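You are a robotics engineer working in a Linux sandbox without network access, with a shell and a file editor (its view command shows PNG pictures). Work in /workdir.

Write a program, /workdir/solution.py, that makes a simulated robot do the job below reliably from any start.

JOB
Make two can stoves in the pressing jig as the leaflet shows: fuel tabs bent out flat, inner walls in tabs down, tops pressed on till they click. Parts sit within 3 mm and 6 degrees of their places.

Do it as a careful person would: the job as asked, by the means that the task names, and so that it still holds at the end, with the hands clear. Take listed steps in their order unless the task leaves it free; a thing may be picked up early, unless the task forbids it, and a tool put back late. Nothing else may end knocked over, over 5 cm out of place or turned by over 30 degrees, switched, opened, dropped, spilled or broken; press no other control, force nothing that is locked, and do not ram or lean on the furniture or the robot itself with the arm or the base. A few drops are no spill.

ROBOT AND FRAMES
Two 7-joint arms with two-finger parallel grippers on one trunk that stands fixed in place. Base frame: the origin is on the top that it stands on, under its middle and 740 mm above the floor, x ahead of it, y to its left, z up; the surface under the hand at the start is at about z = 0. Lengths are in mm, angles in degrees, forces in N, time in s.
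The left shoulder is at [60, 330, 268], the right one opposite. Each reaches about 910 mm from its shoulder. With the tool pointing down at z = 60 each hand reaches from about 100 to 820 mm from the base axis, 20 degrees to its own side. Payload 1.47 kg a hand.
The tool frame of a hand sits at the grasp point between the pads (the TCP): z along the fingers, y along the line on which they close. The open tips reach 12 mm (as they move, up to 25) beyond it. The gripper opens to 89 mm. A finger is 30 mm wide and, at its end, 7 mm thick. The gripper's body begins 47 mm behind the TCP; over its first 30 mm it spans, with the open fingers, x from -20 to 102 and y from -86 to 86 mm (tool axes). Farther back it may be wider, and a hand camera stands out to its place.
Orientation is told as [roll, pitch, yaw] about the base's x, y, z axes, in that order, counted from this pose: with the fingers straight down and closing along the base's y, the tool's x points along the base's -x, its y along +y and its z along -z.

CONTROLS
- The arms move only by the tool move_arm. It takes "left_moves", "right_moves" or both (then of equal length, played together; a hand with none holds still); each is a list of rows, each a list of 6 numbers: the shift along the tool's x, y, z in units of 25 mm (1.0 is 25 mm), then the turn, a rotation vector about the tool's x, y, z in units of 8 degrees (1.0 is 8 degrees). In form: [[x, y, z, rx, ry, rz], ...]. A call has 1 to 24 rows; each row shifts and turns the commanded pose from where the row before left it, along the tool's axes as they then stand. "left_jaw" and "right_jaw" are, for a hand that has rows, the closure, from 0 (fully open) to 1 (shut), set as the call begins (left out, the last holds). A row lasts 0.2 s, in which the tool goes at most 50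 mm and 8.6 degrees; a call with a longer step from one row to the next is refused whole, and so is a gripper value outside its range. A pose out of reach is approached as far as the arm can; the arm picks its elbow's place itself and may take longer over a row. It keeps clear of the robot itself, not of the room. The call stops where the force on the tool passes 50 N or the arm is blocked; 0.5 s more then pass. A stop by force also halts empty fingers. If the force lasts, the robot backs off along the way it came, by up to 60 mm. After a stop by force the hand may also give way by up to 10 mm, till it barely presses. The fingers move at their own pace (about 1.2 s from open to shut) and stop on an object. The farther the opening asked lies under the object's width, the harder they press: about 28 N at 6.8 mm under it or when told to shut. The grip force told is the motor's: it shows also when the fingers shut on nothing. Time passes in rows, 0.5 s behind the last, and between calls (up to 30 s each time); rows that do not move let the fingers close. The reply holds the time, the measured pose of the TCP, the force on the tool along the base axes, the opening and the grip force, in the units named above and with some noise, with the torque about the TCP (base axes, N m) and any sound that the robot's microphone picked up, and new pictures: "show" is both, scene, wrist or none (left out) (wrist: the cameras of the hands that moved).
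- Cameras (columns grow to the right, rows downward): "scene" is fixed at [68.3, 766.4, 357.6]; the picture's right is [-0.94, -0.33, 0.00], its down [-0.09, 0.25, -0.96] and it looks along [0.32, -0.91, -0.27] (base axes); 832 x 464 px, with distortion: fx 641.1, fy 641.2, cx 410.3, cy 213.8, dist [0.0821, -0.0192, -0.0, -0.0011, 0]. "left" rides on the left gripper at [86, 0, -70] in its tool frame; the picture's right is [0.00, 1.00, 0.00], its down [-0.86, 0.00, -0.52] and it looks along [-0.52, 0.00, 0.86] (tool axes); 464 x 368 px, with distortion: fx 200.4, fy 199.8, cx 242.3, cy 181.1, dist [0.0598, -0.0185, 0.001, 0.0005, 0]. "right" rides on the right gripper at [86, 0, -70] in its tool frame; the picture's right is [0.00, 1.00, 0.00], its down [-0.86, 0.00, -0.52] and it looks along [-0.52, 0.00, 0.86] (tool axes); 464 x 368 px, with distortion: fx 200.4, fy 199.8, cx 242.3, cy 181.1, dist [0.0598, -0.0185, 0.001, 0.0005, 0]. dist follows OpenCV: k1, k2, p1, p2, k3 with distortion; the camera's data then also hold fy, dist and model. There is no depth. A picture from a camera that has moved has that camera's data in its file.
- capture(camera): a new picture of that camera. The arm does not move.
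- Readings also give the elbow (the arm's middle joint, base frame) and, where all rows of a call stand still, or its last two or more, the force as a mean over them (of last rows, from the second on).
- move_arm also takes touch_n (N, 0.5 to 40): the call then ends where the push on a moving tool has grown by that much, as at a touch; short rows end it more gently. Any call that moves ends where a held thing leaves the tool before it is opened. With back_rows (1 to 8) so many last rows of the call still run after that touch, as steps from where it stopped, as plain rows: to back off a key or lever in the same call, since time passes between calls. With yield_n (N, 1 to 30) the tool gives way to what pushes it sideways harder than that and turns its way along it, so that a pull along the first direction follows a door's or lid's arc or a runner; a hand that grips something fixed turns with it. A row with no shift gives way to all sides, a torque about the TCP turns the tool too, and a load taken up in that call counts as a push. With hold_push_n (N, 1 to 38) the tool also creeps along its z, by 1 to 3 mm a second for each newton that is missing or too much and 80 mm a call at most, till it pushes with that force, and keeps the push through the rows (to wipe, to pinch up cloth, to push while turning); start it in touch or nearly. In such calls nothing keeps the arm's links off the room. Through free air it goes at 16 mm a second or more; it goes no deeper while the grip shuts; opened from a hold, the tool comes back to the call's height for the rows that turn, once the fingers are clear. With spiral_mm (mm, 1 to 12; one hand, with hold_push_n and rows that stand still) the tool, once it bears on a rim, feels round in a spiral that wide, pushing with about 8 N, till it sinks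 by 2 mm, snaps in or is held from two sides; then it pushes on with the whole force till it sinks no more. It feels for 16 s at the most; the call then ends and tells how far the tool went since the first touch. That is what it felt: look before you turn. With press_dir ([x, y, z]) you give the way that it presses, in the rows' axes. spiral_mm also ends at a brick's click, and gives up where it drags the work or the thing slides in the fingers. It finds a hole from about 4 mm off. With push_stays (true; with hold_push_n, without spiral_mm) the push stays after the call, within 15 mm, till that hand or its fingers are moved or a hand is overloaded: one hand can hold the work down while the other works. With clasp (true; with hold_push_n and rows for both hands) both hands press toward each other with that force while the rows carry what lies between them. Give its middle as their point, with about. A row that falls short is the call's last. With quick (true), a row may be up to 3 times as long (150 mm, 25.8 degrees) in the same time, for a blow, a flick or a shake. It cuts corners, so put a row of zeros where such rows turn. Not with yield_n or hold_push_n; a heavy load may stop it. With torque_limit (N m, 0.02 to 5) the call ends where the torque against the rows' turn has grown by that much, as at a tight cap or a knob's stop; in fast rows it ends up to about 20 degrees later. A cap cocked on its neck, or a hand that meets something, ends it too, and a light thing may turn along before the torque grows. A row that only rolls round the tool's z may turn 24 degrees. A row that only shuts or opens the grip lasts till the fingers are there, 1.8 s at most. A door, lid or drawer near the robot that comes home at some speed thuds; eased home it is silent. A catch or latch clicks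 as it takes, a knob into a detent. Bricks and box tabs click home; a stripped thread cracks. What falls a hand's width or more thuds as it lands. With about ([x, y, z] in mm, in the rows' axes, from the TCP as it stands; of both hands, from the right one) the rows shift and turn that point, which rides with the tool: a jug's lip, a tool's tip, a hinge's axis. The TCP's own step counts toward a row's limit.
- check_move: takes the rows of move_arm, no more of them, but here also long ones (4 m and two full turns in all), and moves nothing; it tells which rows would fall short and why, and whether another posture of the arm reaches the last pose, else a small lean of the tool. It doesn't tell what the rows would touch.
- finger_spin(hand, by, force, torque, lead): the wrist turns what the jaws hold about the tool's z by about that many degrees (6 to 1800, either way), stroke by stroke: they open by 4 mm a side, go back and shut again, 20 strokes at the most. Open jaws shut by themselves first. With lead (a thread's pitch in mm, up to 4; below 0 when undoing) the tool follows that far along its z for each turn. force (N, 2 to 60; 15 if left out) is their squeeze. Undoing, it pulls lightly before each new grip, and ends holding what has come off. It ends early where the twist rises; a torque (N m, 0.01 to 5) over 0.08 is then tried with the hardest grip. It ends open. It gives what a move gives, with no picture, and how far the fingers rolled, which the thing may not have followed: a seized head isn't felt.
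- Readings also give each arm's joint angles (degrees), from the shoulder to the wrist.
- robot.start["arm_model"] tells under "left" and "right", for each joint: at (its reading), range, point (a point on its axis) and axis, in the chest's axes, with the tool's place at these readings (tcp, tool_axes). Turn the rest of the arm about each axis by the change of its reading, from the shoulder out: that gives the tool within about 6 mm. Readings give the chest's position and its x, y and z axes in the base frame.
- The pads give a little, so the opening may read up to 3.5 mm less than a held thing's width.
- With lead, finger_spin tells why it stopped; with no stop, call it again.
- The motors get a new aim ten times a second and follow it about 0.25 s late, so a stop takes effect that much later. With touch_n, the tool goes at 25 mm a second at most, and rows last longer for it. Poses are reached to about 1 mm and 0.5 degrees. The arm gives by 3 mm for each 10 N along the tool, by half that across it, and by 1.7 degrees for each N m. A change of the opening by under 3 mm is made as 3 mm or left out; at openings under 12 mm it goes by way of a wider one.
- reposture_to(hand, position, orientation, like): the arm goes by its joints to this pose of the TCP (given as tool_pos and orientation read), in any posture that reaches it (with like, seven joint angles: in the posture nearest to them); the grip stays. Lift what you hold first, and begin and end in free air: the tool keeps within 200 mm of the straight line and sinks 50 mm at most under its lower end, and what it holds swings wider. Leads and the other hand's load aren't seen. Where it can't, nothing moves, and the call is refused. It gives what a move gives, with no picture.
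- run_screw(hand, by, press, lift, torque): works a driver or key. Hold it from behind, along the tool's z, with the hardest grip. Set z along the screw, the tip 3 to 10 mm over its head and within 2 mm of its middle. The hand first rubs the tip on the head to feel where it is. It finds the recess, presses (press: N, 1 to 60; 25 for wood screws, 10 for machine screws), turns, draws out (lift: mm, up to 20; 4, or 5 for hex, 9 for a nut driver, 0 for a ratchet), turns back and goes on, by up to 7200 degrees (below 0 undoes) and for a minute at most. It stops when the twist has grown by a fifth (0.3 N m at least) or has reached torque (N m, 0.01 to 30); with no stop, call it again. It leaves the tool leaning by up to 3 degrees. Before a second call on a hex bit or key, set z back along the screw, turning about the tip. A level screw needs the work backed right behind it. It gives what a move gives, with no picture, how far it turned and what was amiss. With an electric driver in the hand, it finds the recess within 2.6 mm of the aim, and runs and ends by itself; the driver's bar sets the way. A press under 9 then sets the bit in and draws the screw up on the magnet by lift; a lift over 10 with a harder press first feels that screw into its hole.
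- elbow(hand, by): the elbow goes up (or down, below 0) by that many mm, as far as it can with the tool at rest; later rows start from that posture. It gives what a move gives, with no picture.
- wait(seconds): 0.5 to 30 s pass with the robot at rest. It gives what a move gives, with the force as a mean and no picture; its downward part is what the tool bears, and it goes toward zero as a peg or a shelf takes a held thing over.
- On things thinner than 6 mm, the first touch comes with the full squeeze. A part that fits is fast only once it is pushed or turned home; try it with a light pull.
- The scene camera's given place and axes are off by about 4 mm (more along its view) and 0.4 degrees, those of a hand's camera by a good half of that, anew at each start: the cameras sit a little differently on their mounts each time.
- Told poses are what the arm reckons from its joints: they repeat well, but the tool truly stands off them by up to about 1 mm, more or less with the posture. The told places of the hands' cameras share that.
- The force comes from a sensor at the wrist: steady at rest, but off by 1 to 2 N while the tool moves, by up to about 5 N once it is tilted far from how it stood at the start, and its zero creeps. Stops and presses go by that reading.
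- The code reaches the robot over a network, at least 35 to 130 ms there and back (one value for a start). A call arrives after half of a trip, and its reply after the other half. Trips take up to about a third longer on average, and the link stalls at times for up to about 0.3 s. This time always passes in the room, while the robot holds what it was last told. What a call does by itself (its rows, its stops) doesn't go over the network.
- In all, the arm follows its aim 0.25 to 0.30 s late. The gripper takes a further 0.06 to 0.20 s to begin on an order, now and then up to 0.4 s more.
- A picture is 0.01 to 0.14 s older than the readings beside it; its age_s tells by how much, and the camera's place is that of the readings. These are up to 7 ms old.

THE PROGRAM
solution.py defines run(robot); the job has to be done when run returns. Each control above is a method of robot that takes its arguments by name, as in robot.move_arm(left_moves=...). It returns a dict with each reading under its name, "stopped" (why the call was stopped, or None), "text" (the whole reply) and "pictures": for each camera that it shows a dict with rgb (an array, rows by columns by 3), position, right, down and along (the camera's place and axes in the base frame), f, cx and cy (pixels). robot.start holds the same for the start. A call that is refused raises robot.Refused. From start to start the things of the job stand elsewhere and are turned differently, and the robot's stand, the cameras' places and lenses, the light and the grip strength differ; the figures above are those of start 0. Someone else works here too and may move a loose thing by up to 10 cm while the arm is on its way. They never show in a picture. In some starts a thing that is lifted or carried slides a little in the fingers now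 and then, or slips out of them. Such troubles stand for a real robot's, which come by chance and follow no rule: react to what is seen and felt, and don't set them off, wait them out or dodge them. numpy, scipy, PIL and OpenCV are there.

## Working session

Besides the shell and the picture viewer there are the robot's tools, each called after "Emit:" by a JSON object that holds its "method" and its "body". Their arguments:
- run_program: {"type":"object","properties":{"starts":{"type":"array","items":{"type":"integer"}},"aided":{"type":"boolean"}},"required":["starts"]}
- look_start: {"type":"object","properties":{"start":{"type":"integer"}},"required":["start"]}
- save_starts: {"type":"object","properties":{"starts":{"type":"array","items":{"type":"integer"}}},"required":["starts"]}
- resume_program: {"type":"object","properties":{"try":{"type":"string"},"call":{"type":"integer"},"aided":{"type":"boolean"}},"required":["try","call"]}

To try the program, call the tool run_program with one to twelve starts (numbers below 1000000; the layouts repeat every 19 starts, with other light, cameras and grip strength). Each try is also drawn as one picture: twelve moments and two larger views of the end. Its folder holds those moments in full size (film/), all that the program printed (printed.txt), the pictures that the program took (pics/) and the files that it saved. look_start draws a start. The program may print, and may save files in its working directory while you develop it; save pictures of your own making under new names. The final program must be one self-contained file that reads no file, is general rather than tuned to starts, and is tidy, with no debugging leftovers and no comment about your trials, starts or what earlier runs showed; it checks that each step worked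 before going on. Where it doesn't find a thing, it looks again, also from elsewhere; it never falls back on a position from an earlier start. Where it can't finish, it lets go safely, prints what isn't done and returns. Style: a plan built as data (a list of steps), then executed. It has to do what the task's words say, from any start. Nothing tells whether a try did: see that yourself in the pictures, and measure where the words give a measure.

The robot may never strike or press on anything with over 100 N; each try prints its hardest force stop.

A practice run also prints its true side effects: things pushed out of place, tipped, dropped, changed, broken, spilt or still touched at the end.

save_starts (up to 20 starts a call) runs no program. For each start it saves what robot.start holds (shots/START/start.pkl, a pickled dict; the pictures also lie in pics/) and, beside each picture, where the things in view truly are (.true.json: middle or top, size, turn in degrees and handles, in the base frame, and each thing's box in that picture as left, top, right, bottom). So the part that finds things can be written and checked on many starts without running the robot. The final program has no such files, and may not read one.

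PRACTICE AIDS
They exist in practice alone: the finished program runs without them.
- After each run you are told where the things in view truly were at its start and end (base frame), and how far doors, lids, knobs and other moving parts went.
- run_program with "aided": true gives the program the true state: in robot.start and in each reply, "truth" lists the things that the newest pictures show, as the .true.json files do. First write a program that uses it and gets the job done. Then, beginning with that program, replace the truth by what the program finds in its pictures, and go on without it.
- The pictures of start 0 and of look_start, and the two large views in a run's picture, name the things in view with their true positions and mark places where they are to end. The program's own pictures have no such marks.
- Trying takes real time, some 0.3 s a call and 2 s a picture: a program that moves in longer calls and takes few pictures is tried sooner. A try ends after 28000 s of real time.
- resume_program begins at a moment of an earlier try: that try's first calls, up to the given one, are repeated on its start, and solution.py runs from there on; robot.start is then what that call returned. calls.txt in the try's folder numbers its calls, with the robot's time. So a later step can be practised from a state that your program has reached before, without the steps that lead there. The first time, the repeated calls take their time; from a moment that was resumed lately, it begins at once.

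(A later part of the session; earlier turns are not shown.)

```bash
cd /workdir/dev; wc -l src/*.py hooks.py; cat build.sh; cat src/a_base.py src/b_arm.py
```

```text
  151 src/a_base.py
  296 src/b_arm.py
  189 src/c_sight.py
  201 src/d_parts.py
  145 src/e_cell.py
  279 src/f_moves.py
  143 src/g_steps.py
   86 hooks.py
 1490 total
#!/bin/bash
cd /workdir/dev
python3 - "$@" <<'P'
import sys,glob
parts=[open(f).read().strip('\n') for f in sorted(glob.glob('src/*.py'))+sys.argv[1:]]
open('../solution.py','w').write('\n\n\n'.join(parts)+'\n')
P
python3 -m py_compile ../solution.py && wc -l ../solution.py
"""Makes two can stoves in the pressing jig.

The hand cameras find the jig and the parts by fitting their outlines. Each inner wall is turned
over by passing it from hand to hand, and its tabs are bent on an edge of the jig.
Lengths are in mm, angles in degrees and forces in N.
"""
from dataclasses import dataclass, replace
from functools import cached_property

import cv2
import numpy as np
from scipy.spatial.transform import Rotation

EX, EY, UP = np.eye(3)
COLOURS = ("green", "yellow")

# The board and what is fixed on it, about the middle of the jig, x away from the robot.
BOARD_Z, BOARD_HALF = 9.0, (150.0, 370.0)
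JIG_Z, JIG_HALF = 39.0, (55.0, 125.0)
WELL_Z, WELL_Y, WELL_RADIUS = 29.0, 65.0, 30.3
LABEL_X, LABEL_HALF = -44.0, (7.0, 22.0)
POST_Z, POST_X, POST_Y, POST_RADIUS = 29.0, -70.0, 190.0, 18.0
RAIL_Z, RAIL_X = 29.0, 142.0
TABLE_HALF = 575.0
LEAFLET_X, LEAFLET_Z, LEAFLET_SLOPE = 165.0, 270.0, 0.72

# The robot's own posts, as (x, y, radius, height).
COLUMNS = ((60.0, 330.0, 68.0, 340.0), (60.0, -330.0, 68.0, 340.0), (0.0, 0.0, 45.0, 900.0))
FOREARM_ROOM = 120.0

# A hand camera's place, and its right, down and viewing directions as columns, in the tool's axes.
CAMERA_IN_TOOL = np.array([86.0, 0.0, -70.0])
CAMERA_AXES = np.array([[0.0, -0.856, -0.517], [1.0, 0.0, 0.0], [0.0, -0.517, 0.856]])
FULL_OPENING, SQUEEZE = 89.0, 15.0
CRUISE_Z = 100.0

APPROACH = 50.0
ATTEMPTS = 4

# The heights of the parts' middles in a finished stove, and how the wall is held to bend a tab.
SEAT_Z, LID_DEPTH = {"bottom": 42.5, "wall": 48.0, "top": 57.0}, 4.4
BENDING_DEPTH, BENDING_LEAN = 25.0, 28.0

SURVEY_PLACES = (((380, 400), (290, 280), (400, 150), (280, 20)), ((300, 440), (400, 300), (260, 170), (400, 40)))
LEAST_MATCH, LEAST_OUTLINE = 100.0, 0.42
MAP_CELL = 4
TINTS = {"green": np.array([-0.45, 0.25]), "yellow": np.array([0.12, 0.7]),
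         "metal": np.array([-0.22, -0.2]), "orange": np.array([0.14, 0.16])}


class Trouble(Exception):
    """A step did not work out."""


class NoWay(Trouble):
    """An arm cannot get to a pose."""


def unit(v):
    return v / np.maximum(np.linalg.norm(v, axis=-1, keepdims=True), 1e-9)


def ramp(x, low, high):
    return np.clip((x - low) / (high - low), 0, 1)


def heading(degrees):
    a = np.radians(degrees)
    return np.stack([np.cos(a), np.sin(a), np.zeros_like(a)], -1)


def bearing(v):
    return float(np.degrees(np.arctan2(v[1], v[0])))


def angle_between(a, b):
    return float(np.degrees(np.arccos(np.clip(unit(a) @ unit(b), -1, 1))))


def level(p, z=0.0):
    return np.array([p[0], p[1], z], float)


def turn(axis, degrees):
    return Rotation.from_rotvec(unit(np.asarray(axis, float)) * np.radians(degrees)[..., None]).as_matrix()


def swing(a, b):
    """The smallest turn that takes the direction a to the direction b."""
    return turn(np.cross(a, b) + 1e-9 * np.roll(a, 1), angle_between(a, b))


def frame(z, x):
    """Axes with the given z, and x as near to the given one as can be."""
    z = unit(np.asarray(z, float))
    x = unit(x - z * np.sum(x * z, -1, keepdims=True))
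    return np.stack([x, np.cross(z, x), z], -1)


def grid(*ranges):
    """All combinations of the given values, as one flat array for each."""
    return [values.ravel() for values in np.meshgrid(*ranges, indexing="ij")]


def tool_axes(yaw, pitch=0.0, roll=0.0):
    angles = np.stack(np.broadcast_arrays(roll, pitch, yaw), -1)
    return Rotation.from_euler("xyz", angles, degrees=True).as_matrix() * [-1, 1, -1]


def tool_angles(axes):
    return Rotation.from_matrix(axes * [-1, 1, -1]).as_euler("xyz", degrees=True)


def reach_of_tips(opening):
    """How far the finger tips stand out beyond the TCP."""
    return float(np.interp(opening, [0, 15, 30, 43, 57, 70, 89], [24.5, 25.1, 24.9, 23.7, 21.6, 18.9, 12.1]))


def hand_points(opening):
    """Points on the outside of the fingers, the gripper and its camera, in the tool's axes."""
    tip, half = reach_of_tips(opening), opening / 2
    points = [(x, side * (half + out), tip - back)
              for back in (0, 7, 14, 22, 30, 38) for out in (0, 8 + 0.22 * back)
              for x in (-15, -7.5, 0, 7.5, 15) for side in (-1, 1)]
    points += [(x, side * y, z) for y, z in ((half + 30, tip - 50), (half + 42, -47), (86, -77))
               for x in (-20, 20) for side in (-1, 1)]
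    points += [(x, y, z) for x in (-42, 42) for y in (-42, 42) for z in (-77, -150, -260)]
    points += [(x, y, z) for x in (70, 106) for y in (-22, 22) for z in (-50, -95)]
    return np.array(points, float)


def finger_pieces(opening):
    """Convex pieces that hold the fingers and their links, in the tool's axes."""
    tip, half = reach_of_tips(opening), opening / 2
    pad = [(x, half + out, tip - back) for x in (-16, 16) for out, back in ((-1, -1), (8, -1), (-1, 44), (17, 44))]
    link = [(x, y, z) for x in (-18, 18) for y, z in ((half, tip - 40), (half + 30, tip - 42), (half + 48, -40), (5, -47))]
    return [np.array(piece) * [1, side, 1] for piece in (pad, link) for side in (-1, 1)]


def box_distance(p, low, high):
    d = np.maximum(np.asarray(low) - p, p - np.asarray(high))
    return np.linalg.norm(np.maximum(d, 0), axis=-1) + np.minimum(d.max(-1), 0)


def cylinder_distance(p, foot, axis, radius, height):
    along = (p - foot) @ axis
    side = np.linalg.norm(p - foot - along[..., None] * axis, axis=-1) - radius
    end = np.maximum(-along, along - height)
    return np.hypot(np.maximum(side, 0), np.maximum(end, 0)) + np.minimum(np.maximum(side, end), 0)


def give_way(force):
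    """The level shift that takes a sideways force off the tool."""
    return unit(level(force)) * np.clip((np.linalg.norm(force[:2]) - 0.5) * 0.4, 0, 1.2)


class Chain:
    """An arm's kinematics, for many postures at once."""

    def __init__(self, model, chest, side):
        self.side, self.chest = side, np.array(chest, float)
        self.at, self.range = np.array(model["at"]), np.array(model["range"])
        self.points, self.axes = np.array(model["point"]), unit(np.array(model["axis"]))
        self.tcp, self.tool = np.array(model["tcp"]), np.array(model["tool_axes"]).T

    def forward(self, q):
        R, t = np.tile(np.eye(3), (len(q), 1, 1)), np.tile(self.chest, (len(q), 1))
        axes, points = [], []
        for i, (axis, point) in enumerate(zip(self.axes, self.points)):
            axes.append(R @ axis)
            points.append(R @ point + t)
            R = R @ Rotation.from_rotvec(np.radians(q[:, i] - self.at[i])[:, None] * axis).as_matrix()
            t = points[-1] - R @ point
        return R @ self.tcp + t, R @ self.tool, np.stack(axes, 1), np.stack(points, 1)

    def solve(self, p, R):
        """Elbow-up postures for tool poses, and how many degrees each keeps from the joints' ends."""
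        p, R = np.reshape(p, (-1, 3)), np.reshape(R, (-1, 3, 3))
        wrist = p - 150 * R[:, :, 2] - self.points[0]
        q = np.tile([0.0, 0, 0, 120, 0, 70, 0], (len(p), 1))
        q[:, 0] = -self.side * np.degrees(np.arctan2(wrist[:, 1], wrist[:, 0]))
        for i in range(36):
            P, Q, axes, points = self.forward(q)
            if i in (0, 4):
                twist = np.swapaxes(Q, 1, 2) @ R
                spin = np.degrees(np.arctan2(twist[:, 1, 0] - twist[:, 0, 1], twist[:, 0, 0] + twist[:, 1, 1]))
                q[:, 6] += spin * np.sign(self.axes[6] @ self.tool[:, 2])
                continue
            error = np.hstack([(p - P) / 300, Rotation.from_matrix(R @ np.swapaxes(Q, 1, 2)).as_rotvec()])
            J = np.concatenate([np.cross(axes, P[:, None] - points) / 300, axes], 2)
            J[:, 2] = 0
            step = (J @ np.linalg.solve(np.swapaxes(J, 1, 2) @ J + 1e-4 * np.eye(6), error[..., None]))[..., 0]
            q += np.degrees(step * np.minimum(1, 0.4 / (np.abs(step).max(1, keepdims=True) + 1e-9)))
        q = (q + 180) % 360 - 180
        margin = np.minimum(q - self.range[:, 0], self.range[:, 1] - q).min(1)
        forearm = points[:, 3, None, :2] + np.linspace(0, 1, 8)[:, None] * (points[:, 5] - points[:, 3])[:, None, :2]
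        margin = np.minimum(margin, (np.linalg.norm(forearm, axis=-1).min(1) - FOREARM_ROOM) / 2)
        return q, np.where(np.linalg.norm(error, axis=1) < 0.01, margin, -180.0)


@dataclass
class Viewpoints:
    p: np.ndarray
    R: np.ndarray
    q: np.ndarray
    toward: np.ndarray
    worth: np.ndarray


class Arm:
    """One arm with its gripper and camera. It keeps track of the pose it was last told."""

    def __init__(self, cell, name):
        self.cell, self.name, self.side = cell, name, 1 if name == "left" else -1
        start = cell.robot.start
        self.chain = Chain(start["arm_model"][name], start["chest position"], self.side)
        self.aim, self.parking = self.pose(), np.array([320.0, self.side * 480.0, 330.0])
        self.mount_error = np.zeros(6)
        self.wood_tint = np.zeros(2)
        self.force_zero = np.zeros(3)
        self.held = None

    def reading(self, key):
        return np.array(self.cell.readings[f"{self.name}_{key}"], float)

    def pose(self):
        roll, pitch, yaw = self.reading("orientation")
        return self.reading("tool_pos"), tool_axes(yaw, pitch, roll)

    def opening(self):
        return float(self.reading("width"))

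    def rows_to(self, p, R, step):
        p0, R0 = self.aim
        twist = Rotation.from_matrix(R0.T @ R).as_rotvec()
        n = int(np.ceil(max(np.linalg.norm(p - p0) / step, np.degrees(np.linalg.norm(twist)) / 7, 1)))
        rows = []
        for i in range(n):
            now = R0 @ Rotation.from_rotvec(twist * i / n).as_matrix()
            rows.append(np.r_[now.T @ (p - p0) / 25, np.degrees(twist) / 8] / n)
        return [row.tolist() for row in rows]

    def move(self, p, R=None, step=35.0, rest=0, touch=None):
        """Goes in a straight line, by step mm a row. Tells whether it got there unstopped."""
        R = self.aim[1] if R is None else R
        rows = self.rows_to(p, R, step) + [[0.0] * 6] * rest
        options = {"touch_n": touch} if touch else {}
        self.aim = np.array(p, float), R
        while rows:
            count = 24 if len(rows) >= 24 + rest else max(len(rows) - rest, 0) if len(rows) > 24 else 24
            reply = self.cell.call("move_arm", **{f"{self.name}_moves": rows[:count]}, **options)
            rows = rows[count:]
            if reply["stopped"]:
                self.aim = self.pose()
                return False
        at, axes = self.pose()
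        give = 3 + np.linalg.norm(self.force()) / 1.5
        if np.linalg.norm(at - p) > give or np.degrees(Rotation.from_matrix(axes.T @ R).magnitude()) > 3:
            self.aim = at, axes
            return False
        return True

    def settle(self, p, R=None, touch=None):
        """Goes to a pose in free air and takes out what error is left."""
        R = self.aim[1] if R is None else R
        if not self.move(p, R, 15.0, 2, touch) and touch:
            return False
        for _ in range(2):
            if np.linalg.norm(self.pose()[0] - p) > 0.45:
                self.aim = self.pose()[0], self.aim[1]
                self.move(p, R, 15.0, 2)
        return np.linalg.norm(self.pose()[0] - p) < 2

    def force(self):
        key = "mean force" if f"{self.name}_mean force" in self.cell.readings else "contact_force"
        return self.reading(key) - self.force_zero

    def tare(self):
        if f"{self.name}_mean force" not in self.cell.readings:
            self.move(self.aim[0], rest=2)
        self.force_zero = self.force_zero + self.force()

    def nudge(self, shift):
        """A small step. Gives the place reached and the force on the tool there."""
        self.move(self.aim[0] + shift, step=2.0, rest=2)
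        return self.pose()[0], self.force()

    def set_jaws(self, opening):
        closure = float(np.clip(1 - opening / FULL_OPENING, 0, 1))
        self.cell.call("move_arm", **{f"{self.name}_moves": [[0.0] * 6], f"{self.name}_jaw": closure})
        return self.opening()

    def joint_way(self, q):
        """How far the joints have to turn to these postures."""
        return np.abs(q - self.reading("joint angles")).max(-1)

    def outline(self, opening):
        """Points on the hand and on what it holds, in the tool's axes."""
        points = hand_points(opening)
        if self.held is None:
            return points
        middle, axes = self.held.in_tool
        return np.vstack([points, middle + self.held.shape.rings(12).reshape(-1, 3) @ axes.T])

    def pose_for(self, middle, axes):
        """The tool pose that gives the held part this pose."""
        R = axes @ self.held.in_tool[1].T
        return middle - R @ self.held.in_tool[0], R

    def take_hold(self, part):
        """Shuts the fingers on a part, which they centre and square up."""
        p, R = self.pose()
        opening = self.set_jaws(part.shape.width - SQUEEZE)
        if abs(opening - part.shape.width) > 3.5:
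            self.set_jaws(part.shape.width + 14)
            raise Trouble(f"the fingers shut to {opening:.0f} mm, not on the {part}")
        axes = R.T @ part.axes
        self.held, part.in_tool = part, ((part.middle - p) @ R * [1, 0, 1], swing(axes[:, 2], axes[:, 2] * [1, 0, 1]) @ axes)
        part.fresh = False

    def let_go(self, gap=14.0):
        part, self.held = self.held, None
        self.set_jaws(part.shape.width + gap)

    def follow_hold(self):
        """Moves the held part along with the tool, and notices when it is gone."""
        part, (p, R) = self.held, self.pose()
        part.middle, part.axes = p + R @ part.in_tool[0], R @ part.in_tool[1]
        if self.opening() < part.shape.width - 6:
            self.held, self.aim, part.lost = None, (p, R), True
            raise Trouble(f"the {part} slipped out of the fingers")

    def feel_down(self, lowest, force, step=0.8):
        """Lowers the tool to a height, giving way sideways. Tells whether this force stopped it earlier."""
        for _ in range(int((self.pose()[0][2] - lowest + force) / step) + 8):
            felt = self.force()
            if felt[2] >= force or self.pose()[0][2] <= lowest:
                break
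            self.nudge(give_way(felt) - step * UP)
        return self.force()[2] >= force

    def raised(self, p, R):
        """The places over these poses at which the hand passes over everything on the board."""
        lowest = p[..., 2] + (R[..., 2, :] @ self.outline(self.opening()).T).min(-1)
        return p + np.maximum(CRUISE_Z - lowest, 0)[..., None] * UP

    def ease(self, *poses):
        """How well the arm takes these lists of poses one after the other, and the first postures."""
        solved = [self.chain.solve(p, R) for p, R in poses]
        margin = np.min([m for _, m in solved], 0)
        for (a, _), (b, _) in zip(solved, solved[1:]):
            margin[np.abs(a - b).max(1) > 100] = -180
        return margin, solved[0][0]

    def travel(self, p, R, depth=0):
        """Goes by the joints to a pose in free air, by way of higher poses where that is safer."""
        q, margin = self.chain.solve(p, R)
        if margin[0] < 0:
            raise NoWay(f"the {self.name} arm cannot reach a pose")
        share = np.linspace(0, 1, 21)[:, None]
        way, axes = self.chain.forward(self.reading("joint angles") * (1 - share) + q * share)[:2]
        outline = self.outline(self.opening())
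        room = self.cell.room(self, way, axes, outline)
        if depth < 2 and room[2:-2].min() < min(25, room[0] - 4, room[-1] - 4):
            middle = (way[0] + p) / 2
            vias = np.array([middle + [out, 0, up] for up in (40, 90, 150) for out in (0, 50, 110)])
            via_axes = np.tile(axes[10], (len(vias), 1, 1))
            worth = np.minimum(self.cell.room(self, vias, via_axes, outline), 70)
            worth[self.chain.solve(vias, via_axes)[1] < 3] = -np.inf
            if worth.max() > room[2:-2].min():
                self.travel(vias[np.argmax(worth)], axes[10], depth + 1)
                return self.travel(p, R, depth + 1)
        try:
            reply = self.cell.call("reposture_to", hand=self.name, position=np.asarray(p, float).tolist(),
                                   orientation=tool_angles(R).tolist(), like=q[0].tolist())
        except self.cell.robot.Refused as refusal:
            raise NoWay(f"the {self.name} arm cannot go to a pose: {refusal}") from refusal
        self.aim = np.array(p, float), R
        if reply["stopped"] or np.linalg.norm(self.pose()[0] - p) > 5:
            self.aim = self.pose()
            raise Trouble(f"the {self.name} arm was stopped on its way")

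    def rise(self):
        above = self.raised(*self.aim)
        if above[2] > self.aim[0][2] + 3:
            self.move(above)

    def go(self, p, R):
        """Goes up, across and down to a pose in free air."""
        self.cell.make_way(self)
        self.rise()
        self.travel(self.raised(p, R), R)
        if not self.move(p, R, rest=2):
            raise NoWay(f"the {self.name} arm fell short of a pose")

    def parked(self):
        return bool(np.linalg.norm(self.aim[0] - self.parking) < 10)

    def park(self):
        if not self.parked():
            self.rise()
            self.travel(self.parking, tool_axes(self.side * 90))

    def viewpoints(self, target, distance, asides=(-0.75, -0.4, 0, 0.4, 0.75)):
        """Tool poses that show a point aslant, and out of the hand's own shadow."""
        yaw, pitch, aside, far = grid(np.arange(0, 360, 20), (5, 20, 40), asides, (distance, distance + 35))
        R = tool_axes(yaw, pitch)
        ray = unit(np.stack([aside, np.full_like(aside, -0.25), np.ones_like(aside)], -1)) @ CAMERA_AXES.T
        toward = -(R @ ray[..., None])[..., 0]
        p = target + far[:, None] * toward - R @ CAMERA_IN_TOOL
        margin, q = self.ease((self.raised(p, R), R), (p, R))
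        sight = target + np.linspace(50, distance, 5)[:, None] * toward[:, None]
        usable = (margin > 6) & (self.cell.room(self, p, R, self.outline(FULL_OPENING)) > 14)
        usable &= self.cell.distance(sight, self).min(1) > 5
        light = np.linalg.norm((p - 100 * R[:, :, 2] - target)[:, :2], axis=1)
        slant = np.degrees(np.arccos(toward[:, 2]))
        worth = np.minimum(light, 140) / 4 - np.abs(slant - 36) - (far - distance) / 4 + np.minimum(margin, 25) / 5
        return Viewpoints(p[usable], R[usable], q[usable], toward[usable], worth[usable])

    def look_at(self, target, count=3, distance=135, all_round=False):
        """Takes pictures of a point from well different sides; all round, with the hand turned too."""
        self.cell.make_way(self)
        if self.opening() < FULL_OPENING - 5:
            self.rise()
            self.set_jaws(FULL_OPENING)
        options = self.viewpoints(target, distance, (0,)) if all_round else self.viewpoints(target, distance)
        apart, views = np.full(len(options.p), 55.0), []
        for _ in range(count + 5):
            if len(views) == count or not np.isfinite(options.worth).any():
                break
            best = int(np.argmax(options.worth + apart - self.joint_way(options.q) / (200 if all_round else 25)))
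            try:
                self.go(options.p[best], options.R[best])
            except NoWay:
                options.worth[np.abs(options.q - options.q[best]).max(1) < 25] = -np.inf
                continue
            views.append(self.picture())
            sides = options.R[:, :, 1] if all_round else options.toward
            angles = np.degrees(np.arccos(np.clip(sides @ sides[best], -1, 1)))
            apart = np.minimum(apart, angles * (0.6 if all_round else 1))
        return views

    def picture(self):
        reply = self.cell.call("capture", camera=self.name)
        return View(reply["pictures"][self.name], self, self.pose(), self.opening())
```

```bash
cd /workdir; cat runs/027_start1/log.txt | cut -c1-260 | tail -n +251
```

```text
[598]    nudge [-0.1  0.  -0.2] at [ 422.7 -105.8   58.7] F [-0.1  0.2  8.5] M [ 70. 360. -30.] [ 414.8 -105.7   44. ]
[599]    nudge [-0.1  0.  -0.2] at [ 422.9 -105.8   58.4] F [ 0.6 -0.5  9.2] M [ 60. 380.   0.] [ 415.  -105.7   43.7]
[600]    nudge [ 0.2 -0.   0.1] at [ 422.9 -105.7   58.3] F [ 0.6 -0.4  9.1] M [ 60. 370.   0.] [ 415.  -105.6   43.6]
[601]    nudge [ 0.2 -0.   0. ] at [ 422.7 -105.8   58.1] F [ 0.6 -0.4  8.9] M [ 80. 370. -10.] [ 414.8 -105.7   43.4]
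[602]    nudge [ 0.2 -0.  -0. ] at [ 422.9 -106.    57.7] F [0.  0.8 8.1] M [100. 340. -40.] [ 415.  -105.9   43. ]
[603]    nudge [-0.1  0.  -0.3] at [ 422.8 -105.9   57.7] F [ 0.6 -0.6  8. ] M [ 50. 330.  10.] [ 414.9 -105.8   43. ]
[604]    nudge [ 0.2 -0.  -0.3] at [ 422.7 -105.8   57.7] F [ 0.5 -0.6  8.1] M [ 70. 330.   0.] [ 414.8 -105.7   43. ]
[605]    nudge [ 0.1 -0.  -0.4] at [ 423.2 -106.2   56.1] F [0.7 0.3 7.4] M [ 70. 290. -20.] [ 415.3 -106.1   41.4]
[606]    nudge [-0.1  0.  -0.8] at [ 423.1 -106.1   55.6] F [ 0.9 -0.8  7.3] M [ 60. 290.  10.] [ 415.2 -106.    40.9]
[607]    nudge [-0.1  0.  -0.8] at [ 422.9 -105.8   55.1] F [0.3 0.  7.6] M [ 70. 330. -30.] [ 415.  -105.7   40.4]
[608]    nudge [-0.3  0.  -0.8] at [ 422.9 -105.7   55.1] F [ 0.7 -0.7  8.1] M [ 60. 330.  10.] [ 415.  -105.6   40.4]
[609]    nudge [-0.1  0.  -0.8] at [ 422.8 -105.7   55.1] F [ 0.3 -0.2  9.6] M [ 80. 400. -10.] [ 414.9 -105.6   40.4]
[610]    nudge [-0.3  0.  -0.4] at [ 423.  -105.7   54.3] F [ 1.5 -0.2  9.6] M [ 80. 370. -20.] [ 415.1 -105.6   39.6]
[611]    nudge [ 0.2 -0.  -0.5] at [ 423.1 -105.6   54.2] F [ 1.6 -0.2  9.5] M [ 70. 380. -10.] [ 415.2 -105.5   39.5]
[612]    nudge [ 0.2 -0.  -0.7] at [ 423.7 -106.    52.3] F [ 1.4 -0.2  8. ] M [ 30. 300.   0.] [ 415.8 -105.9   37.6]
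[612] over 1.306916630125213
[616]    nudge [ 0.   0.  -0.8] at [ 404.3 -104.7   76.7] F [-0.1 -0.   0. ] M [50. 40. 10.] [ 404.3 -104.5   60. ]
[617]    nudge [-0.  -0.  -0.8] at [ 404.4 -104.7   76.8] F [-0.2 -0.   0. ] M [60. 50. 10.] [ 404.4 -104.5   60.1]
[618]    nudge [-0.  -0.  -0.8] at [ 404.2 -104.7   75.8] F [-0.3  0.   0.1] M [50. 20. 10.] [ 404.2 -104.5   59.1]
[619]    nudge [-0.   0.  -0.8] at [ 404.2 -104.7   74.6] F [-0.1 -0.   0. ] M [60. 40. 10.] [ 404.2 -104.5   57.9]
[620]    nudge [-0.  -0.  -0.8] at [ 404.5 -104.7   73.8] F [-0.2  0.   0.7] M [40. 60. 20.] [ 404.5 -104.5   57.1]
[621]    nudge [-0.   0.  -0.8] at [ 404.6 -104.7   73.8] F [-0.5  0.5  2.4] M [40. 90.  0.] [ 404.6 -104.6   57.1]
[625]    nudge [-0. -0. -3.] at [ 411.8 -104.9   73.1] F [-0.2  0.1 -0.1] M [40. 40. 10.] [ 411.8 -104.7   56.4]
[626]    nudge [-0.  -0.  -0.7] at [ 412.  -104.8   72. ] F [-0.2  0.1 -0. ] M [30. 40. 10.] [ 412.  -104.6   55.3]
[627]    nudge [-0.  -0.  -0.7] at [ 411.4 -105.2   71.1] F [-0.2  0.1  0. ] M [50. 50. 20.] [ 411.4 -105.    54.4]
[628]    nudge [-0.  -0.  -0.7] at [ 411.3 -105.    70.1] F [-0.2  0.   0.1] M [50. 30. 10.] [ 411.3 -104.8   53.4]
[629]    nudge [-0.  -0.  -0.7] at [ 411.3 -105.    70.1] F [-0.2 -0.   0.1] M [50. 30. 10.] [ 411.3 -104.8   53.4]
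[630]    nudge [-0.  -0.  -0.7] at [ 411.5 -105.2   69.2] F [-0.1 -0.   0.1] M [40. 50. 10.] [ 411.5 -105.    52.5]
[631]    nudge [-0.  -0.  -0.7] at [ 411.3 -105.1   68.1] F [-0.1  0.   0.1] M [60. 60. 10.] [ 411.3 -104.9   51.4]
[632]    nudge [-0.  -0.  -0.7] at [ 411.3 -105.1   68.1] F [-0.1  0.   0.1] M [40. 40. 10.] [ 411.3 -104.9   51.4]
[633]    nudge [-0.  -0.  -0.7] at [ 411.5 -105.3   67.9] F [-0.2  0.1  2. ] M [ 30. 100.  20.] [ 411.5 -105.2   51.2]
[634]    nudge [-0.  -0.  -0.7] at [ 411.5 -105.4   67.9] F [-0.5  0.7  4.4] M [ 50. 150.   0.] [ 411.5 -105.3   51.2]
[635]    nudge [-0.  -0.  -0.7] at [ 411.6 -105.5   67.9] F [-0.4  0.5  4.5] M [ 50. 160.   0.] [ 411.6 -105.4   51.2]
[636]    nudge [-0.  -0.  -0.7] at [ 411.7 -105.6   67.8] F [-0.9  1.3  6.4] M [ 80. 210. -10.] [ 411.6 -105.5   51.1]
[637]    nudge [-0.  -0.  -0.7] at [ 412.  -105.7   67.9] F [-0.7  0.6  7.3] M [ 60. 250.   0.] [ 412.  -105.6   51.2]
[638]    nudge [-0.  -0.  -0.7] at [ 412.1 -105.7   67.9] F [-0.5  0.4  7.4] M [ 80. 240.  10.] [ 412.1 -105.6   51.2]
[639]    nudge [-0.  -0.  -0.7] at [ 412.3 -105.8   67.9] F [-1.   1.   9.2] M [ 80. 300. -20.] [ 412.2 -105.7   51.2]
[640]    nudge [-0.  -0.  -0.7] at [ 412.4 -106.    67.4] F [-1.3  1.5 10.1] M [ 60. 330. -30.] [ 412.3 -105.9   50.7]
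[647] held over [394.9 185.2  31.9] last seen [395.0, 185.0, 32.0]
[648]    nudge [ 0.  0. -1.] at [395.  185.   47.7] F [-0. -0. -0.] M [60. 20. 20.] [394.9 185.2  31. ]
[649]    nudge [-0. -0. -1.] at [395.  184.9  46.6] F [ 0.1 -0.1  0. ] M [80. 30. 20.] [394.9 185.1  29.9]
[650]    nudge [ 0. -0. -1.] at [394.9 185.   45.6] F [ 0.1 -0.1 -0. ] M [70. 40. 20.] [394.8 185.2  28.9]
[651]    nudge [ 0. -0. -1.] at [395.1 185.   44.4] F [ 0.1 -0.2  0.1] M [90. 30. 30.] [395.  185.2  27.7]
[652]    nudge [ 0. -0. -1.] at [395.3 185.1  43.9] F [ 0.3 -0.2  1. ] M [60. 50. 20.] [395.2 185.3  27.2]
[653]    nudge [ 0. -0. -1.] at [395.4 185.1  43.9] F [-0.3  0.1  3.1] M [100.  30.  20.] [395.3 185.3  27.2]
[668] jig False 3 left shift [0. 0.] err [1.8 0.3] yaw -0.07 
[668]   refit 3 found 0.80 green wall at [395.  184.8  27.3] tilt 179.6 | err [ 0.  -0.2  0.3] true tilt 180 az err 4 tabs [92.4, 85.3, 96.7]
[668] measure True green wall at [395.  184.8  27.3] tilt 180.0 | err [ 0.  -0.2  0.3] true tilt 180 az err 4 tabs [92.4, 85.3, 96.7] [[0.53, 0.42, 0.42], [1.26, 1.14, 1.05], [1.47, 1.32, 1.16]]
[668] ===== turn the yellow wall tabs down 890.2
[682] jig True 3 right shift [-2.2  0.3] err [-0.4  0.6] yaw 0.14 
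[682]   refit 3 found 0.62 yellow wall at [ 265.2 -294.6   26. ] tilt 0.4 | err [ 0.2  0.4 -1. ] true tilt 0 az err -2 tabs [25.0, 25.0, 25.0]
[682] measure True yellow wall at [ 265.2 -294.6   25.8] tilt 0.0 | err [ 0.2  0.4 -1.2] true tilt 0 az err 1 tabs [25.0, 25.0, 25.0] [[0.25, 1.45, 1.61], [0.18, 1.39, 1.64], [0.13, 0.97, 1.03]]
[686]   refit 1 found 0.64 yellow wall at [ 264.2 -294.9   25.9] tilt 0.1 | err [-0.8  0.1 -1.1] true tilt 0 az err 1 tabs [25.0, 25.0, 25.0]
[689] hold right yellow wall 42.5 rpy [  0.  -30.  172.7] [-8.2  0.  22.1] [  1.5   0.1   2.3 152.4   6.4  57.    6.1]
[691] pic with yellow wall at [ 265.1 -294.4   75.8] tilt 0.1 | err [ 0.1  0.6 -1.2] true tilt 0 az err 1 tabs [25.0, 25.0, 25.0]
[691] in hand yellow wall at [ 265.1 -294.4   75.8] tilt 0.1 | err [ 0.1  0.6 -1.2] true tilt 0 az err 1 tabs [25.0, 25.0, 25.0]
[691]   refit 1 found 0.82 yellow wall at [ 264.2 -294.4   76.6] tilt 0.1 | err [-0.8  0.6 -0.4] true tilt 0 az err 1 tabs [25.0, 25.0, 25.0]
[699] hold left yellow wall 42.8 rpy [  61.7  -26.9 -166.3] [ 0.8  0.  17.6] [ 22.7  -6.1   6.3 142.8  92.5  52.9 -11.1]
[702] TROUBLE the left arm cannot bring the yellow wall to its place
[702] Traceback (most recent call last):
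  File "solution.py", line 1397, in run
    step(cell, *arguments)
    ~~~~^^^^^^^^^^^^^^^^^^
  File "solution.py", line 1486, in g
    try: return f(cell,*a)
                ~^^^^^^^^^
  File "solution.py", line 1315, in turn_wall_over
    stand(cell, colour, "wall", -UP).fresh = True
    ~~~~~^^^^^^^^^^^^^^^^^^^^^^^^^^^
  File "solution.py", line 1151, in stand
    set_down(cell, hand_over(cell, giver, BENDING_DEPTH if part.shape.tube else 10), axis)
    ~~~~~~~~^^^^^^^^^^^^^^^^^^^^^^^^^^^^^^^^^^^^^^^^^^^^^^^^^^^^^^^^^^^^^^^^^^^^^^^^^^^^^^
  File "solution.py", line 1097, in set_down
    carry_over(cell, arm, middle, axis, 25)
    ~~~~~~~~~~^^^^^^^^^^^^^^^^^^^^^^^^^^^^^
  File "solution.py", line 1072, in carry_over
    raise Trouble(f"the {arm.name} arm cannot bring the {part} to its place")
<run_path>.Trouble: the left arm cannot bring the yellow wall to its place

During handling of the above exception, another exception occurred:

Traceback (most recent call last):
  File "solution.py", line 1492, in _
    try: old(Spy(robot))
         ~~~^^^^^^^^^^^^
  File "solution.py", line 1401, in run
    free_hands(cell)
    ~~~~~~~~~~^^^^^^
  File "solution.py", line 1389, in free_hands
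    set_down(cell, arm, UP * np.sign(arm.held.axis @ -arm.aim[1][:, 2]))
    ~~~~~~~~^^^^^^^^^^^^^^^^^^^^^^^^^^^^^^^^^^^^^^^^^^^^^^^^^^^^^^^^^^^^
  File "solution.py", line 1097, in set_down
    carry_over(cell, arm, middle, axis, 25)
    ~~~~~~~~~~^^^^^^^^^^^^^^^^^^^^^^^^^^^^^
  File "solution.py", line 1072, in carry_over
    raise Trouble(f"the {arm.name} arm cannot bring the {part} to its place")
<run_path>.Trouble: the left arm cannot bring the yellow wall to its place

[702] END 28.091505613
```

```bash
cd /workdir/dev; cat src/c_sight.py src/d_parts.py
```

```text
class View:
    """A hand camera's picture. Colours are told by their tint: log(R/G) and log(G/B), less the wood's."""

    def __init__(self, picture, arm, tool_pose, opening):
        self.arm = arm
        self.place = np.array(picture["position"], float)
        self.axes = np.array([picture["right"], picture["down"], picture["along"]], float).T
        self.focal = np.array([picture["f"], picture["fy"]])
        self.centre = np.array([picture["cx"], picture["cy"]])
        self.lens = picture["dist"]
        self.rgb = cv2.GaussianBlur(picture["rgb"].astype(np.float32), (0, 0), 0.7) + 6
        logs = np.log(cv2.GaussianBlur(self.rgb, (0, 0), 0.7))
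        self.tint = logs[..., :2] - logs[..., 1:]
        self.clear = np.zeros(self.rgb.shape[:2], np.uint8)
        self.clear[3:-40, 3:-3] = 1
        for finger in finger_pieces(opening):
            self.cover(tool_pose[0] + finger @ tool_pose[1].T)

    def eye(self, mount_error=None):
        error = self.arm.mount_error if mount_error is None else mount_error
        return self.place + self.axes @ error[:3], self.axes @ Rotation.from_rotvec(np.radians(error[3:])).as_matrix()

    def project(self, points, mount_error=None):
        place, axes = self.eye(mount_error)
        local = (points - place) @ axes
        x, y = np.moveaxis(np.clip(local[..., :2] / np.maximum(local[..., 2:], 1), -1.7, 1.7), -1, 0)
        k1, k2, p1, p2, k3 = self.lens
        r2 = np.minimum(x * x + y * y, 2.6)
        bend = 1 + r2 * (k1 + r2 * (k2 + r2 * k3))
        return self.centre + self.focal * np.stack([x * bend + 2 * p1 * x * y + p2 * (r2 + 2 * x * x),
                                                    y * bend + 2 * p2 * x * y + p1 * (r2 + 2 * y * y)], -1)

    def cover(self, points):
        """Marks what a convex thing hides."""
        hull = cv2.convexHull(self.project(points.reshape(-1, 3)).round().astype(np.int32))
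        cv2.fillConvexPoly(self.clear, hull, 0)
        cv2.polylines(self.clear, [hull], True, 0, 5)

    @cached_property
    def classes(self):
        """For each pixel, how surely it is green paint, yellow paint, bare metal and the jig's orange."""
        a, b = np.moveaxis(self.tint - self.arm.wood_tint, -1, 0)
        paint, green = ramp(b - 1.15 * a, 0.1, 0.26), ramp(-a - 0.2 * b, -0.04, 0.04)
        return np.stack([paint * green, paint * (1 - green), (1 - paint) * ramp(-a - b, 0.14, 0.3),
                         (1 - paint) * ramp(a + b, 0.1, 0.22)], -1)

    def pixels(self, image, points):
        """The image's values at these points of the room, and whether the camera has them in sight."""
        uv = self.project(points)
        column = np.clip(uv[..., 0] + 0.5, 0, image.shape[1] - 1).astype(int)
        row = np.clip(uv[..., 1] + 0.5, 0, image.shape[0] - 1).astype(int)
        return image[row, column], self.clear[row, column]

    def find_edges(self, uv, outward, steps, reach):
        """Searches across an outline for the expected steps in tint. Gives their offsets and strengths."""
        offsets = np.arange(-reach - 1, reach + 1.1, 0.5)
        line = uv[:, None] + offsets[:, None] * outward[:, None]
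        along = outward[:, None, ::-1] * [1, -1]
        maps = [(line + side * along).astype(np.float32) for side in (0, -1.2, 1.2)]
        rgb = sum(cv2.remap(self.rgb, at, None, cv2.INTER_LINEAR, borderMode=cv2.BORDER_REPLICATE) for at in maps)
        fall = (rgb[:, :-4] - rgb[:, 4:]) / rgb.mean(1, keepdims=True)
        tint = np.sum((fall[..., :2] - fall[..., 1:]) * unit(steps)[:, None], -1)
        strength = np.maximum(tint + 0.2 * np.abs(fall.mean(-1)), 0)
        offsets, index = offsets[2:-2], np.arange(len(uv))
        best = np.clip(np.argmax(strength * (1 - 0.5 * (offsets / reach) ** 2), 1), 1, len(offsets) - 2)
        before, peak, after = (strength[index, best + i] for i in (-1, 0, 1))
        shift = np.clip((after - before) / np.maximum(4 * peak - 2 * before - 2 * after, 1e-6), -1, 1)
        seen = cv2.remap(self.clear, maps[0], None, cv2.INTER_NEAREST).min(1)
        return offsets[best] + shift / 2, peak * seen, seen


def fit_edges(views, outline, project, x, spread, reaches):
    """Shifts the numbers x till a model's outline lies on the edges in the views.

    outline(view, x) gives model points, their tangents, points on their inner side and the steps in tint.
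    Gives x, the share of the outline in sight that was found, and the uncertainty left in x.
    """
    x, start, spread = np.array(x, float), np.array(x, float), np.asarray(spread, float)
    for reach in reaches:
        slopes, offsets, strengths, in_sight = [], [], [], 0
        for view in views:
            points, tangents, inner, steps = outline(view, x)
            uv = project(view, points, x)
            outward = unit(project(view, points + 0.3 * unit(tangents), x) - uv)[:, ::-1] * [1, -1]
            outward *= np.sign(np.sum(outward * (uv - project(view, inner, x)), 1, keepdims=True))
            offset, strength, seen = view.find_edges(uv, outward, steps, reach)
            slopes.append([np.sum((project(view, points, x + d) - uv) * outward, 1) * 100 for d in np.eye(len(x)) / 100])
            offsets.append(offset)
            strengths.append(strength)
            in_sight += int(seen.sum())
        J, offsets, trust = np.hstack(slopes).T, np.concatenate(offsets), ramp(np.concatenate(strengths), 0.015, 0.09)
        step = np.zeros(len(x))
        for width in (reach, reach / 2, reach / 3, reach / 4):
            weight = trust / (1 + ((offsets - J @ step) / max(width, 0.5)) ** 2) ** 2 / 2
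            normal = J.T * weight @ J + np.diag(spread ** -2.0)
            step = np.linalg.solve(normal, J.T @ (weight * offsets) + (start - x) / spread ** 2)
        x += step
    found = np.sum((np.abs(offsets - J @ step) < 1.0) & (trust > 0.15))
    return x, found / max(in_sight, 20), np.sqrt(np.diag(np.linalg.inv(normal)))


def plan_view(views, z):
    """The views' classes laid on a level plane and averaged, with the place of each cell."""
    x, y = np.meshgrid(np.arange(20, 640, MAP_CELL), np.arange(-640, 640, MAP_CELL), indexing="ij")
    places = np.stack([x, y, np.full_like(x, z)], -1).astype(float)
    total, count = 0, 0
    for view in views:
        classes, seen = view.pixels(view.classes, places)
        weight = seen * (unit(view.place - places)[..., 2] > 0.6)
        total, count = total + classes * weight[..., None], count + weight
    return (total / np.maximum(count, 1)[..., None]).astype(np.float32), places


@dataclass
class Jig:
    """Where the jig stands, and with it the board."""
    middle: np.ndarray
    yaw: float
    green_side: int

    @property
    def axes(self):
        return turn(UP, self.yaw)

    def point(self, x, y, z):
        return self.middle + np.stack(np.broadcast_arrays(x, y, z), -1) @ self.axes.T

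    def side(self, colour):
        return self.green_side if colour == "green" else -self.green_side

    def well(self, colour):
        return self.point(0, self.side(colour) * WELL_Y, WELL_Z)

    @classmethod
    def search(cls, views):
        """The best match for the jig's orange top and its two labels, or None."""
        classes, places = plan_view(views, JIG_Z)
        x, y = np.meshgrid(*[np.arange(-160, 161, MAP_CELL)] * 2, indexing="ij")
        best, found = 0.9, None
        for yaw in range(-40, 41, 4):
            local = np.stack([x, y, 0 * x], -1) @ turn(UP, yaw)
            outside = np.max(np.abs(local[..., :2]) - JIG_HALF, -1)
            top, border = outside < 0, (outside > 0) & (outside < 22)
            labels = [np.max(np.abs(local[..., :2] - (LABEL_X, side * WELL_Y)) - LABEL_HALF, -1) < 1 for side in (1, -1)]
            orange = cv2.filter2D(classes[..., 3], -1, top / top.sum() - border / border.sum())
            paint = [cv2.filter2D(classes[..., :2].copy(), -1, label / label.sum()) for label in labels]
            for side in (1, -1):
                match = orange + (paint[::side][0][..., 0] + paint[::side][1][..., 1]) / 2
                if match.max() > best:
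                    best, found = match.max(), cls(level(places.reshape(-1, 3)[match.argmax()]), float(yaw), side)
        return found

    def outline(self, view):
        """The edges of the top and the labels. Where a side face shows, only the light changes."""
        points, tangents, inner, steps = rectangle((0, 0), JIG_HALF, 5.0, TINTS["orange"])
        outward = np.cross(tangents, UP)
        steps[np.sum(((view.place - self.middle) @ self.axes - points) * outward, 1) > 0] = 0
        labels = [rectangle((LABEL_X, self.side(c) * WELL_Y), LABEL_HALF, 2.5, TINTS[c] - TINTS["orange"]) for c in COLOURS]
        return [np.vstack(column) for column in zip((points, tangents, inner, steps), *labels)]

    def refit(self, views, reaches=(5, 3, 2, 2), spread=3.0, calibrate=False):
        """Fits the jig's place, and if asked the error in the mount of the camera that took the views."""
        def project(view, points, x):
            return view.project(level(x) + points @ turn(UP, x[2]).T, x[3:] if calibrate else None)

        start, spreads = [*self.middle[:2], self.yaw], [spread, spread, spread / 2]
        if calibrate:
            start, spreads = [*start, *views[0].arm.mount_error], spreads + [2.5] * 3 + [0.4] * 3
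        x, found, _ = fit_edges(views, lambda view, x: self.outline(view), project, start, spreads, reaches)
        if found < 0.6:
            return False
        self.middle, self.yaw = level(x), x[2]
        if calibrate:
            views[0].arm.mount_error = x[3:]
        return True


def rectangle(middle, half, spacing, tint):
    """The outline of a rectangle on the jig's top, for fit_edges."""
    corners = np.array([[*(np.multiply(half, signs) + middle), JIG_Z] for signs in ((1, 1), (-1, 1), (-1, -1), (1, -1))])
    points, tangents = [], []
    for a, b in zip(corners, np.roll(corners, -1, 0)):
        length = np.linalg.norm(b - a)
        for along in np.linspace(3, length - 3, int(length / spacing)):
            points.append(a + (b - a) * along / length)
            tangents.append(b - a)
    return np.array(points), np.array(tangents), np.tile(corners.mean(0), (len(points), 1)), np.tile(tint, (len(points), 1))


@dataclass
class Shape:
    """A can part as a body of revolution: (radius, height) from its foot up, painted between two heights."""
    profile: tuple
    painted: tuple
    width: float
    tube: bool = False

    @property
    def height(self):
        return self.profile[-1][1]

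    def rings(self, count):
        round_about = heading(np.arange(count) * 360 / count)
        return np.array([radius * round_about + (height - self.height / 2) * UP for radius, height in self.profile])

    @cached_property
    def patches(self):
        """Patches of the surface: places, normals times areas, and what each colour class is worth there."""
        paint, metal, hollow = (1, 1, -0.3, 0, -0.35), (-0.3, -0.3, 1, 0, -0.35), (-0.6, -0.6, 0.3, 0, 0)
        corners = np.array([(0, 0), *self.profile, (0, self.height)], float)
        places, normals, worths = [], [], []
        for a, b in zip(corners, corners[1:]):
            count = int(np.ceil(np.linalg.norm(b - a) / 5.5))
            for i in range(count):
                radius, height = a + (b - a) * (i + 0.5) / count
                n = int(np.ceil(radius * 0.75)) + 1
                round_about = heading((np.arange(n) + i / 2) * 360 / n)
                places.append(radius * round_about + (height - self.height / 2) * UP)
                normals.append(((b - a)[1] * round_about - (b - a)[0] * UP) * 2 * np.pi * radius / n / count)
                worths += [paint if self.painted[0] < height < self.painted[1] else hollow if self.tube else metal] * n
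        return np.vstack(places), np.vstack(normals), np.array(worths, float)


SHAPES = {"bottom": Shape(((22.0, 0), (28.8, 7.8), (28.8, 27)), (7.8, 27), 59.6),
          "top": Shape(((27.3, 0), (28.5, 20), (25.5, 27), (22.5, 31), (23.7, 35)), (0, 31), 56.9),
          "wall": Shape(((20.5, 0), (20.5, 36)), (0, 36), 42.8, tube=True)}
TAB_HINGE, TAB_START = 30.0, 25.0


@dataclass(eq=False)
class Part:
    """A part's middle and axes. z runs from its foot to its rim; a wall's x points at its first tab."""
    kind: str
    colour: str
    middle: np.ndarray
    axes: np.ndarray
    in_tool: tuple = None
    flat_tabs: int = 0
    fresh: bool = False
    lost: bool = False

    @property
    def shape(self):
        return SHAPES[self.kind]

    @property
    def axis(self):
        return self.axes[:, 2]

    @property
    def upper_axis(self):
        return self.axis if self.axis[2] > 0 else -self.axis

    def tab(self, number):
        return self.axes @ heading(120.0 * number)

    def __str__(self):
        return f"{self.colour} {self.kind}"

    def distance(self, points):
        radius = self.shape.width / 2 + (5 if self.shape.tube else 0)
        return cylinder_distance(points, self.middle - self.axis * self.shape.height / 2, self.axis, radius, self.shape.height)

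    def match(self, views, middles, axes):
        """For each pose, the area in the views that speaks for it, and by how much green leads over yellow."""
        places, normals, worths = self.shape.patches
        places, normals = middles[:, None] + places @ np.swapaxes(axes, 1, 2), normals @ np.swapaxes(axes, 1, 2)
        score = greenness = 0
        for view in views:
            classes, seen = view.pixels(view.classes, places)
            area = seen * np.maximum(np.sum(normals * unit(view.place - places), -1), 0)
            score += np.sum(area * (np.sum(classes * worths[:, :4], -1) + worths[:, 4]), 1)
            greenness += np.sum(area * (classes[..., 0] - classes[..., 1]) * (worths[:, 0] > 0), 1)
        return score / len(views), greenness

    def search(self, views, shift=10.0, tilt=12.0):
        """Moves the pose to where the colours in the views match best. Gives the match and the colour."""
        random = np.random.default_rng(0)
        mean, spread = np.zeros(5), np.array([shift, shift, shift / 2.5, tilt, tilt])
        for count in (240, 120, 80, 60, 60, 60, 40):
            tries = mean + spread * random.standard_normal((count, 5))
            score, _ = self.match(views, *self.moved(tries))
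            best = tries[np.argsort(-score)[:count // 8]]
            mean, spread = best.mean(0), 0.65 * best.std(0) + 0.35 * spread
        self.middle, self.axes = self.moved(mean)
        score, greenness = self.match(views, self.middle[None], self.axes[None])
        return score[0], COLOURS[int(greenness[0] < 0)]

    def moved(self, x):
        return self.middle + x[..., :3], Rotation.from_rotvec(np.radians(x[..., 3:]) @ self.axes.T[:2]).as_matrix() @ self.axes

    def outline(self, view, x):
        """The silhouette, and the near side of the end that faces the camera, for fit_edges."""
        middle, axes = self.moved(x)
        eye, rings = (view.place - middle) @ axes, self.shape.rings(48)
        hull = rings.reshape(-1, 3)[cv2.convexHull(view.project(middle + rings.reshape(-1, 3) @ axes.T).astype(np.float32),
                                                   returnPoints=False)[:, 0]]
        sides = np.roll(hull, -1, 0) - hull
        pieces = np.maximum(np.linalg.norm(sides, axis=1) // 3, 1).astype(int)
        points = np.vstack([a + side * (np.arange(n)[:, None] + 0.5) / n for a, side, n in zip(hull, sides, pieces)])
        tangents = np.repeat(sides, pieces, 0)
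        low, high = np.array(self.shape.painted) - self.shape.height / 2
        end = rings[-1] if eye[2] > 0 else rings[0]
        painted = (points[:, 2] > low - 0.1) & (points[:, 2] < high + 0.1) & (points[:, 2] != end[0, 2])
        steps = np.where(painted[:, None], TINTS[self.colour], TINTS["metal"])
        near = end[np.sum(end[:, :2] * (eye - end)[:, :2], 1) > 0.2 * np.linalg.norm(end[0, :2]) * np.linalg.norm(eye)]
        inner = np.vstack([np.zeros_like(points), near * UP])
        steps = np.vstack([steps, np.tile(TINTS["metal"] - TINTS[self.colour], (len(near), 1))])
        return np.vstack([points, near]), np.vstack([tangents, np.cross(UP, near)]), inner, steps

    def refit(self, views, reaches=(5, 4, 3, 2, 2), spread=(5, 5, 5, 8, 8), above=-np.inf):
        """Fits the pose to the edges above a height. Gives the share of the outline that was found."""
        def outline(view, x):
            edges = self.outline(view, x)
            return [column[self.middle[2] + edges[0] @ self.axes[2] > above] for column in edges]

        def project(view, points, x):
            middle, axes = self.moved(x)
            return view.project(middle + points @ axes.T)

        x, found, _ = fit_edges(views, outline, project, np.zeros(5), spread, reaches)
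        self.middle, self.axes = self.moved(x)
        return found

    def stand_straight(self, views, above=-np.inf):
        """Takes a part that hardly leans to stand on a level face."""
        if angle_between(self.upper_axis, UP) < 5:
            self.axes = swing(self.upper_axis, UP) @ self.axes
            self.refit(views, (2, 2), (2, 2, 2, 0.01, 0.01), above)

    def find_tabs(self, views, expected=None):
        """Turns a wall's axes to its tabs, near to the expected axes if there are any."""
        options, worths = [], []
        for flip in (0, 180):
            wall = replace(self, axes=self.axes @ turn(EX, flip))
            signs = [wall.tab_signs(views, angle) for angle in (TAB_START, 90)]
            worths.append(sum(np.roll(signs[k < self.flat_tabs], -40 * k) for k in range(3)))
            options.append(wall.axes @ turn(UP, np.arange(0, 360, 3)))
        options, worths = np.vstack(options), np.concatenate(worths)
        if expected is not None:
            worths -= (np.degrees(Rotation.from_matrix(expected.T @ options).magnitude()) / 30) ** 2
        self.axes = options[worths.argmax()]

    def tab_signs(self, views, angle):
        """Every 3 degrees round a wall, how much the views show a tab there that is bent out by this angle."""
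        radius, half = self.shape.profile[0][0], self.shape.height / 2
        outward = heading(np.arange(0, 360, 3))[:, None]
        across, along = (values[:, None] for values in grid((-4.0, -1.5, 1.5, 4.0), (1.5, 3.2, 5.0)))
        sin, cos = np.sin(np.radians(angle)), np.cos(np.radians(angle))
        points = outward * (radius + along * sin) + np.cross(UP, outward) * across + UP * (TAB_HINGE - half + along * cos)
        signs = 0
        for view in views:
            ray = unit((view.place - self.middle) @ self.axes - points)
            facing = np.sum(ray * (UP * sin - outward * cos), -1)
            a, b = np.sum(ray[..., :2] ** 2, -1) + 1e-9, np.sum((ray * points)[..., :2], -1)
            gap = b * b - a * (np.sum(points[..., :2] ** 2, -1) - (radius + 0.6) ** 2)
            crossings = (np.array([-1, 1])[:, None, None] * np.sqrt(np.abs(gap)) - b) / a
            height = points[..., 2] + crossings * ray[..., 2]
            on_wall = (gap > 0) & (height > -half) & (height < np.where(np.abs(crossings) < 8, TAB_HINGE - half, half + 0.6))
            hidden, backed = np.any(on_wall & (crossings > 0), 0), np.any(on_wall & (crossings < 0), 0)
            places = self.middle + points @ self.axes.T
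            tint, seen = view.pixels(view.tint, places)
            blue = np.clip(np.sum(view.arm.wood_tint - tint, -1) / 0.3, 0, 2)
            paint = view.pixels(view.classes, places)[0][..., :2].sum(-1)
            for shows, usable in ((blue, facing > 0), (paint, (facing < 0) & ~backed)):
                weight = np.abs(facing) * usable * seen * ~hidden
                beside = [(np.roll(shows, i, 0), np.roll(weight, i, 0) + 1e-3) for i in (-11, 11)]
                ground = sum(v * w for v, w in beside) / sum(w for _, w in beside)
                signs += np.mean(weight * (shows - ground), 1)
        return signs


def likely_places(views, jig):
    """Places on the table where the views show paint or bare metal, the likeliest first."""
    classes, places = plan_view(views, 26.0)
    local = (places - jig.middle) @ jig.axes
    can = classes[..., 0] + classes[..., 1] + 0.4 * classes[..., 2] * (places[..., 0] > 140)
    can[(local[..., 0] > RAIL_X + 10) | (np.abs(local[..., 1]) > TABLE_HALF)] = 0
    for side in (-1, 1):
        can[np.max(np.abs(local[..., :2] - (LABEL_X, side * WELL_Y)) - LABEL_HALF, -1) < 10] = 0
    for x, y, radius, _ in COLUMNS:
        can[np.hypot(places[..., 0] - x, places[..., 1] - y) < radius + 12] = 0
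    found = []
    while len(found) < 12:
        smooth = cv2.GaussianBlur(can, (0, 0), 16 / MAP_CELL)
        if smooth.max() < 0.025:
            break
        found.append(places.reshape(-1, 3)[smooth.argmax()])
        can[np.linalg.norm(places - found[-1], axis=-1) < 46] = 0
    return found
```

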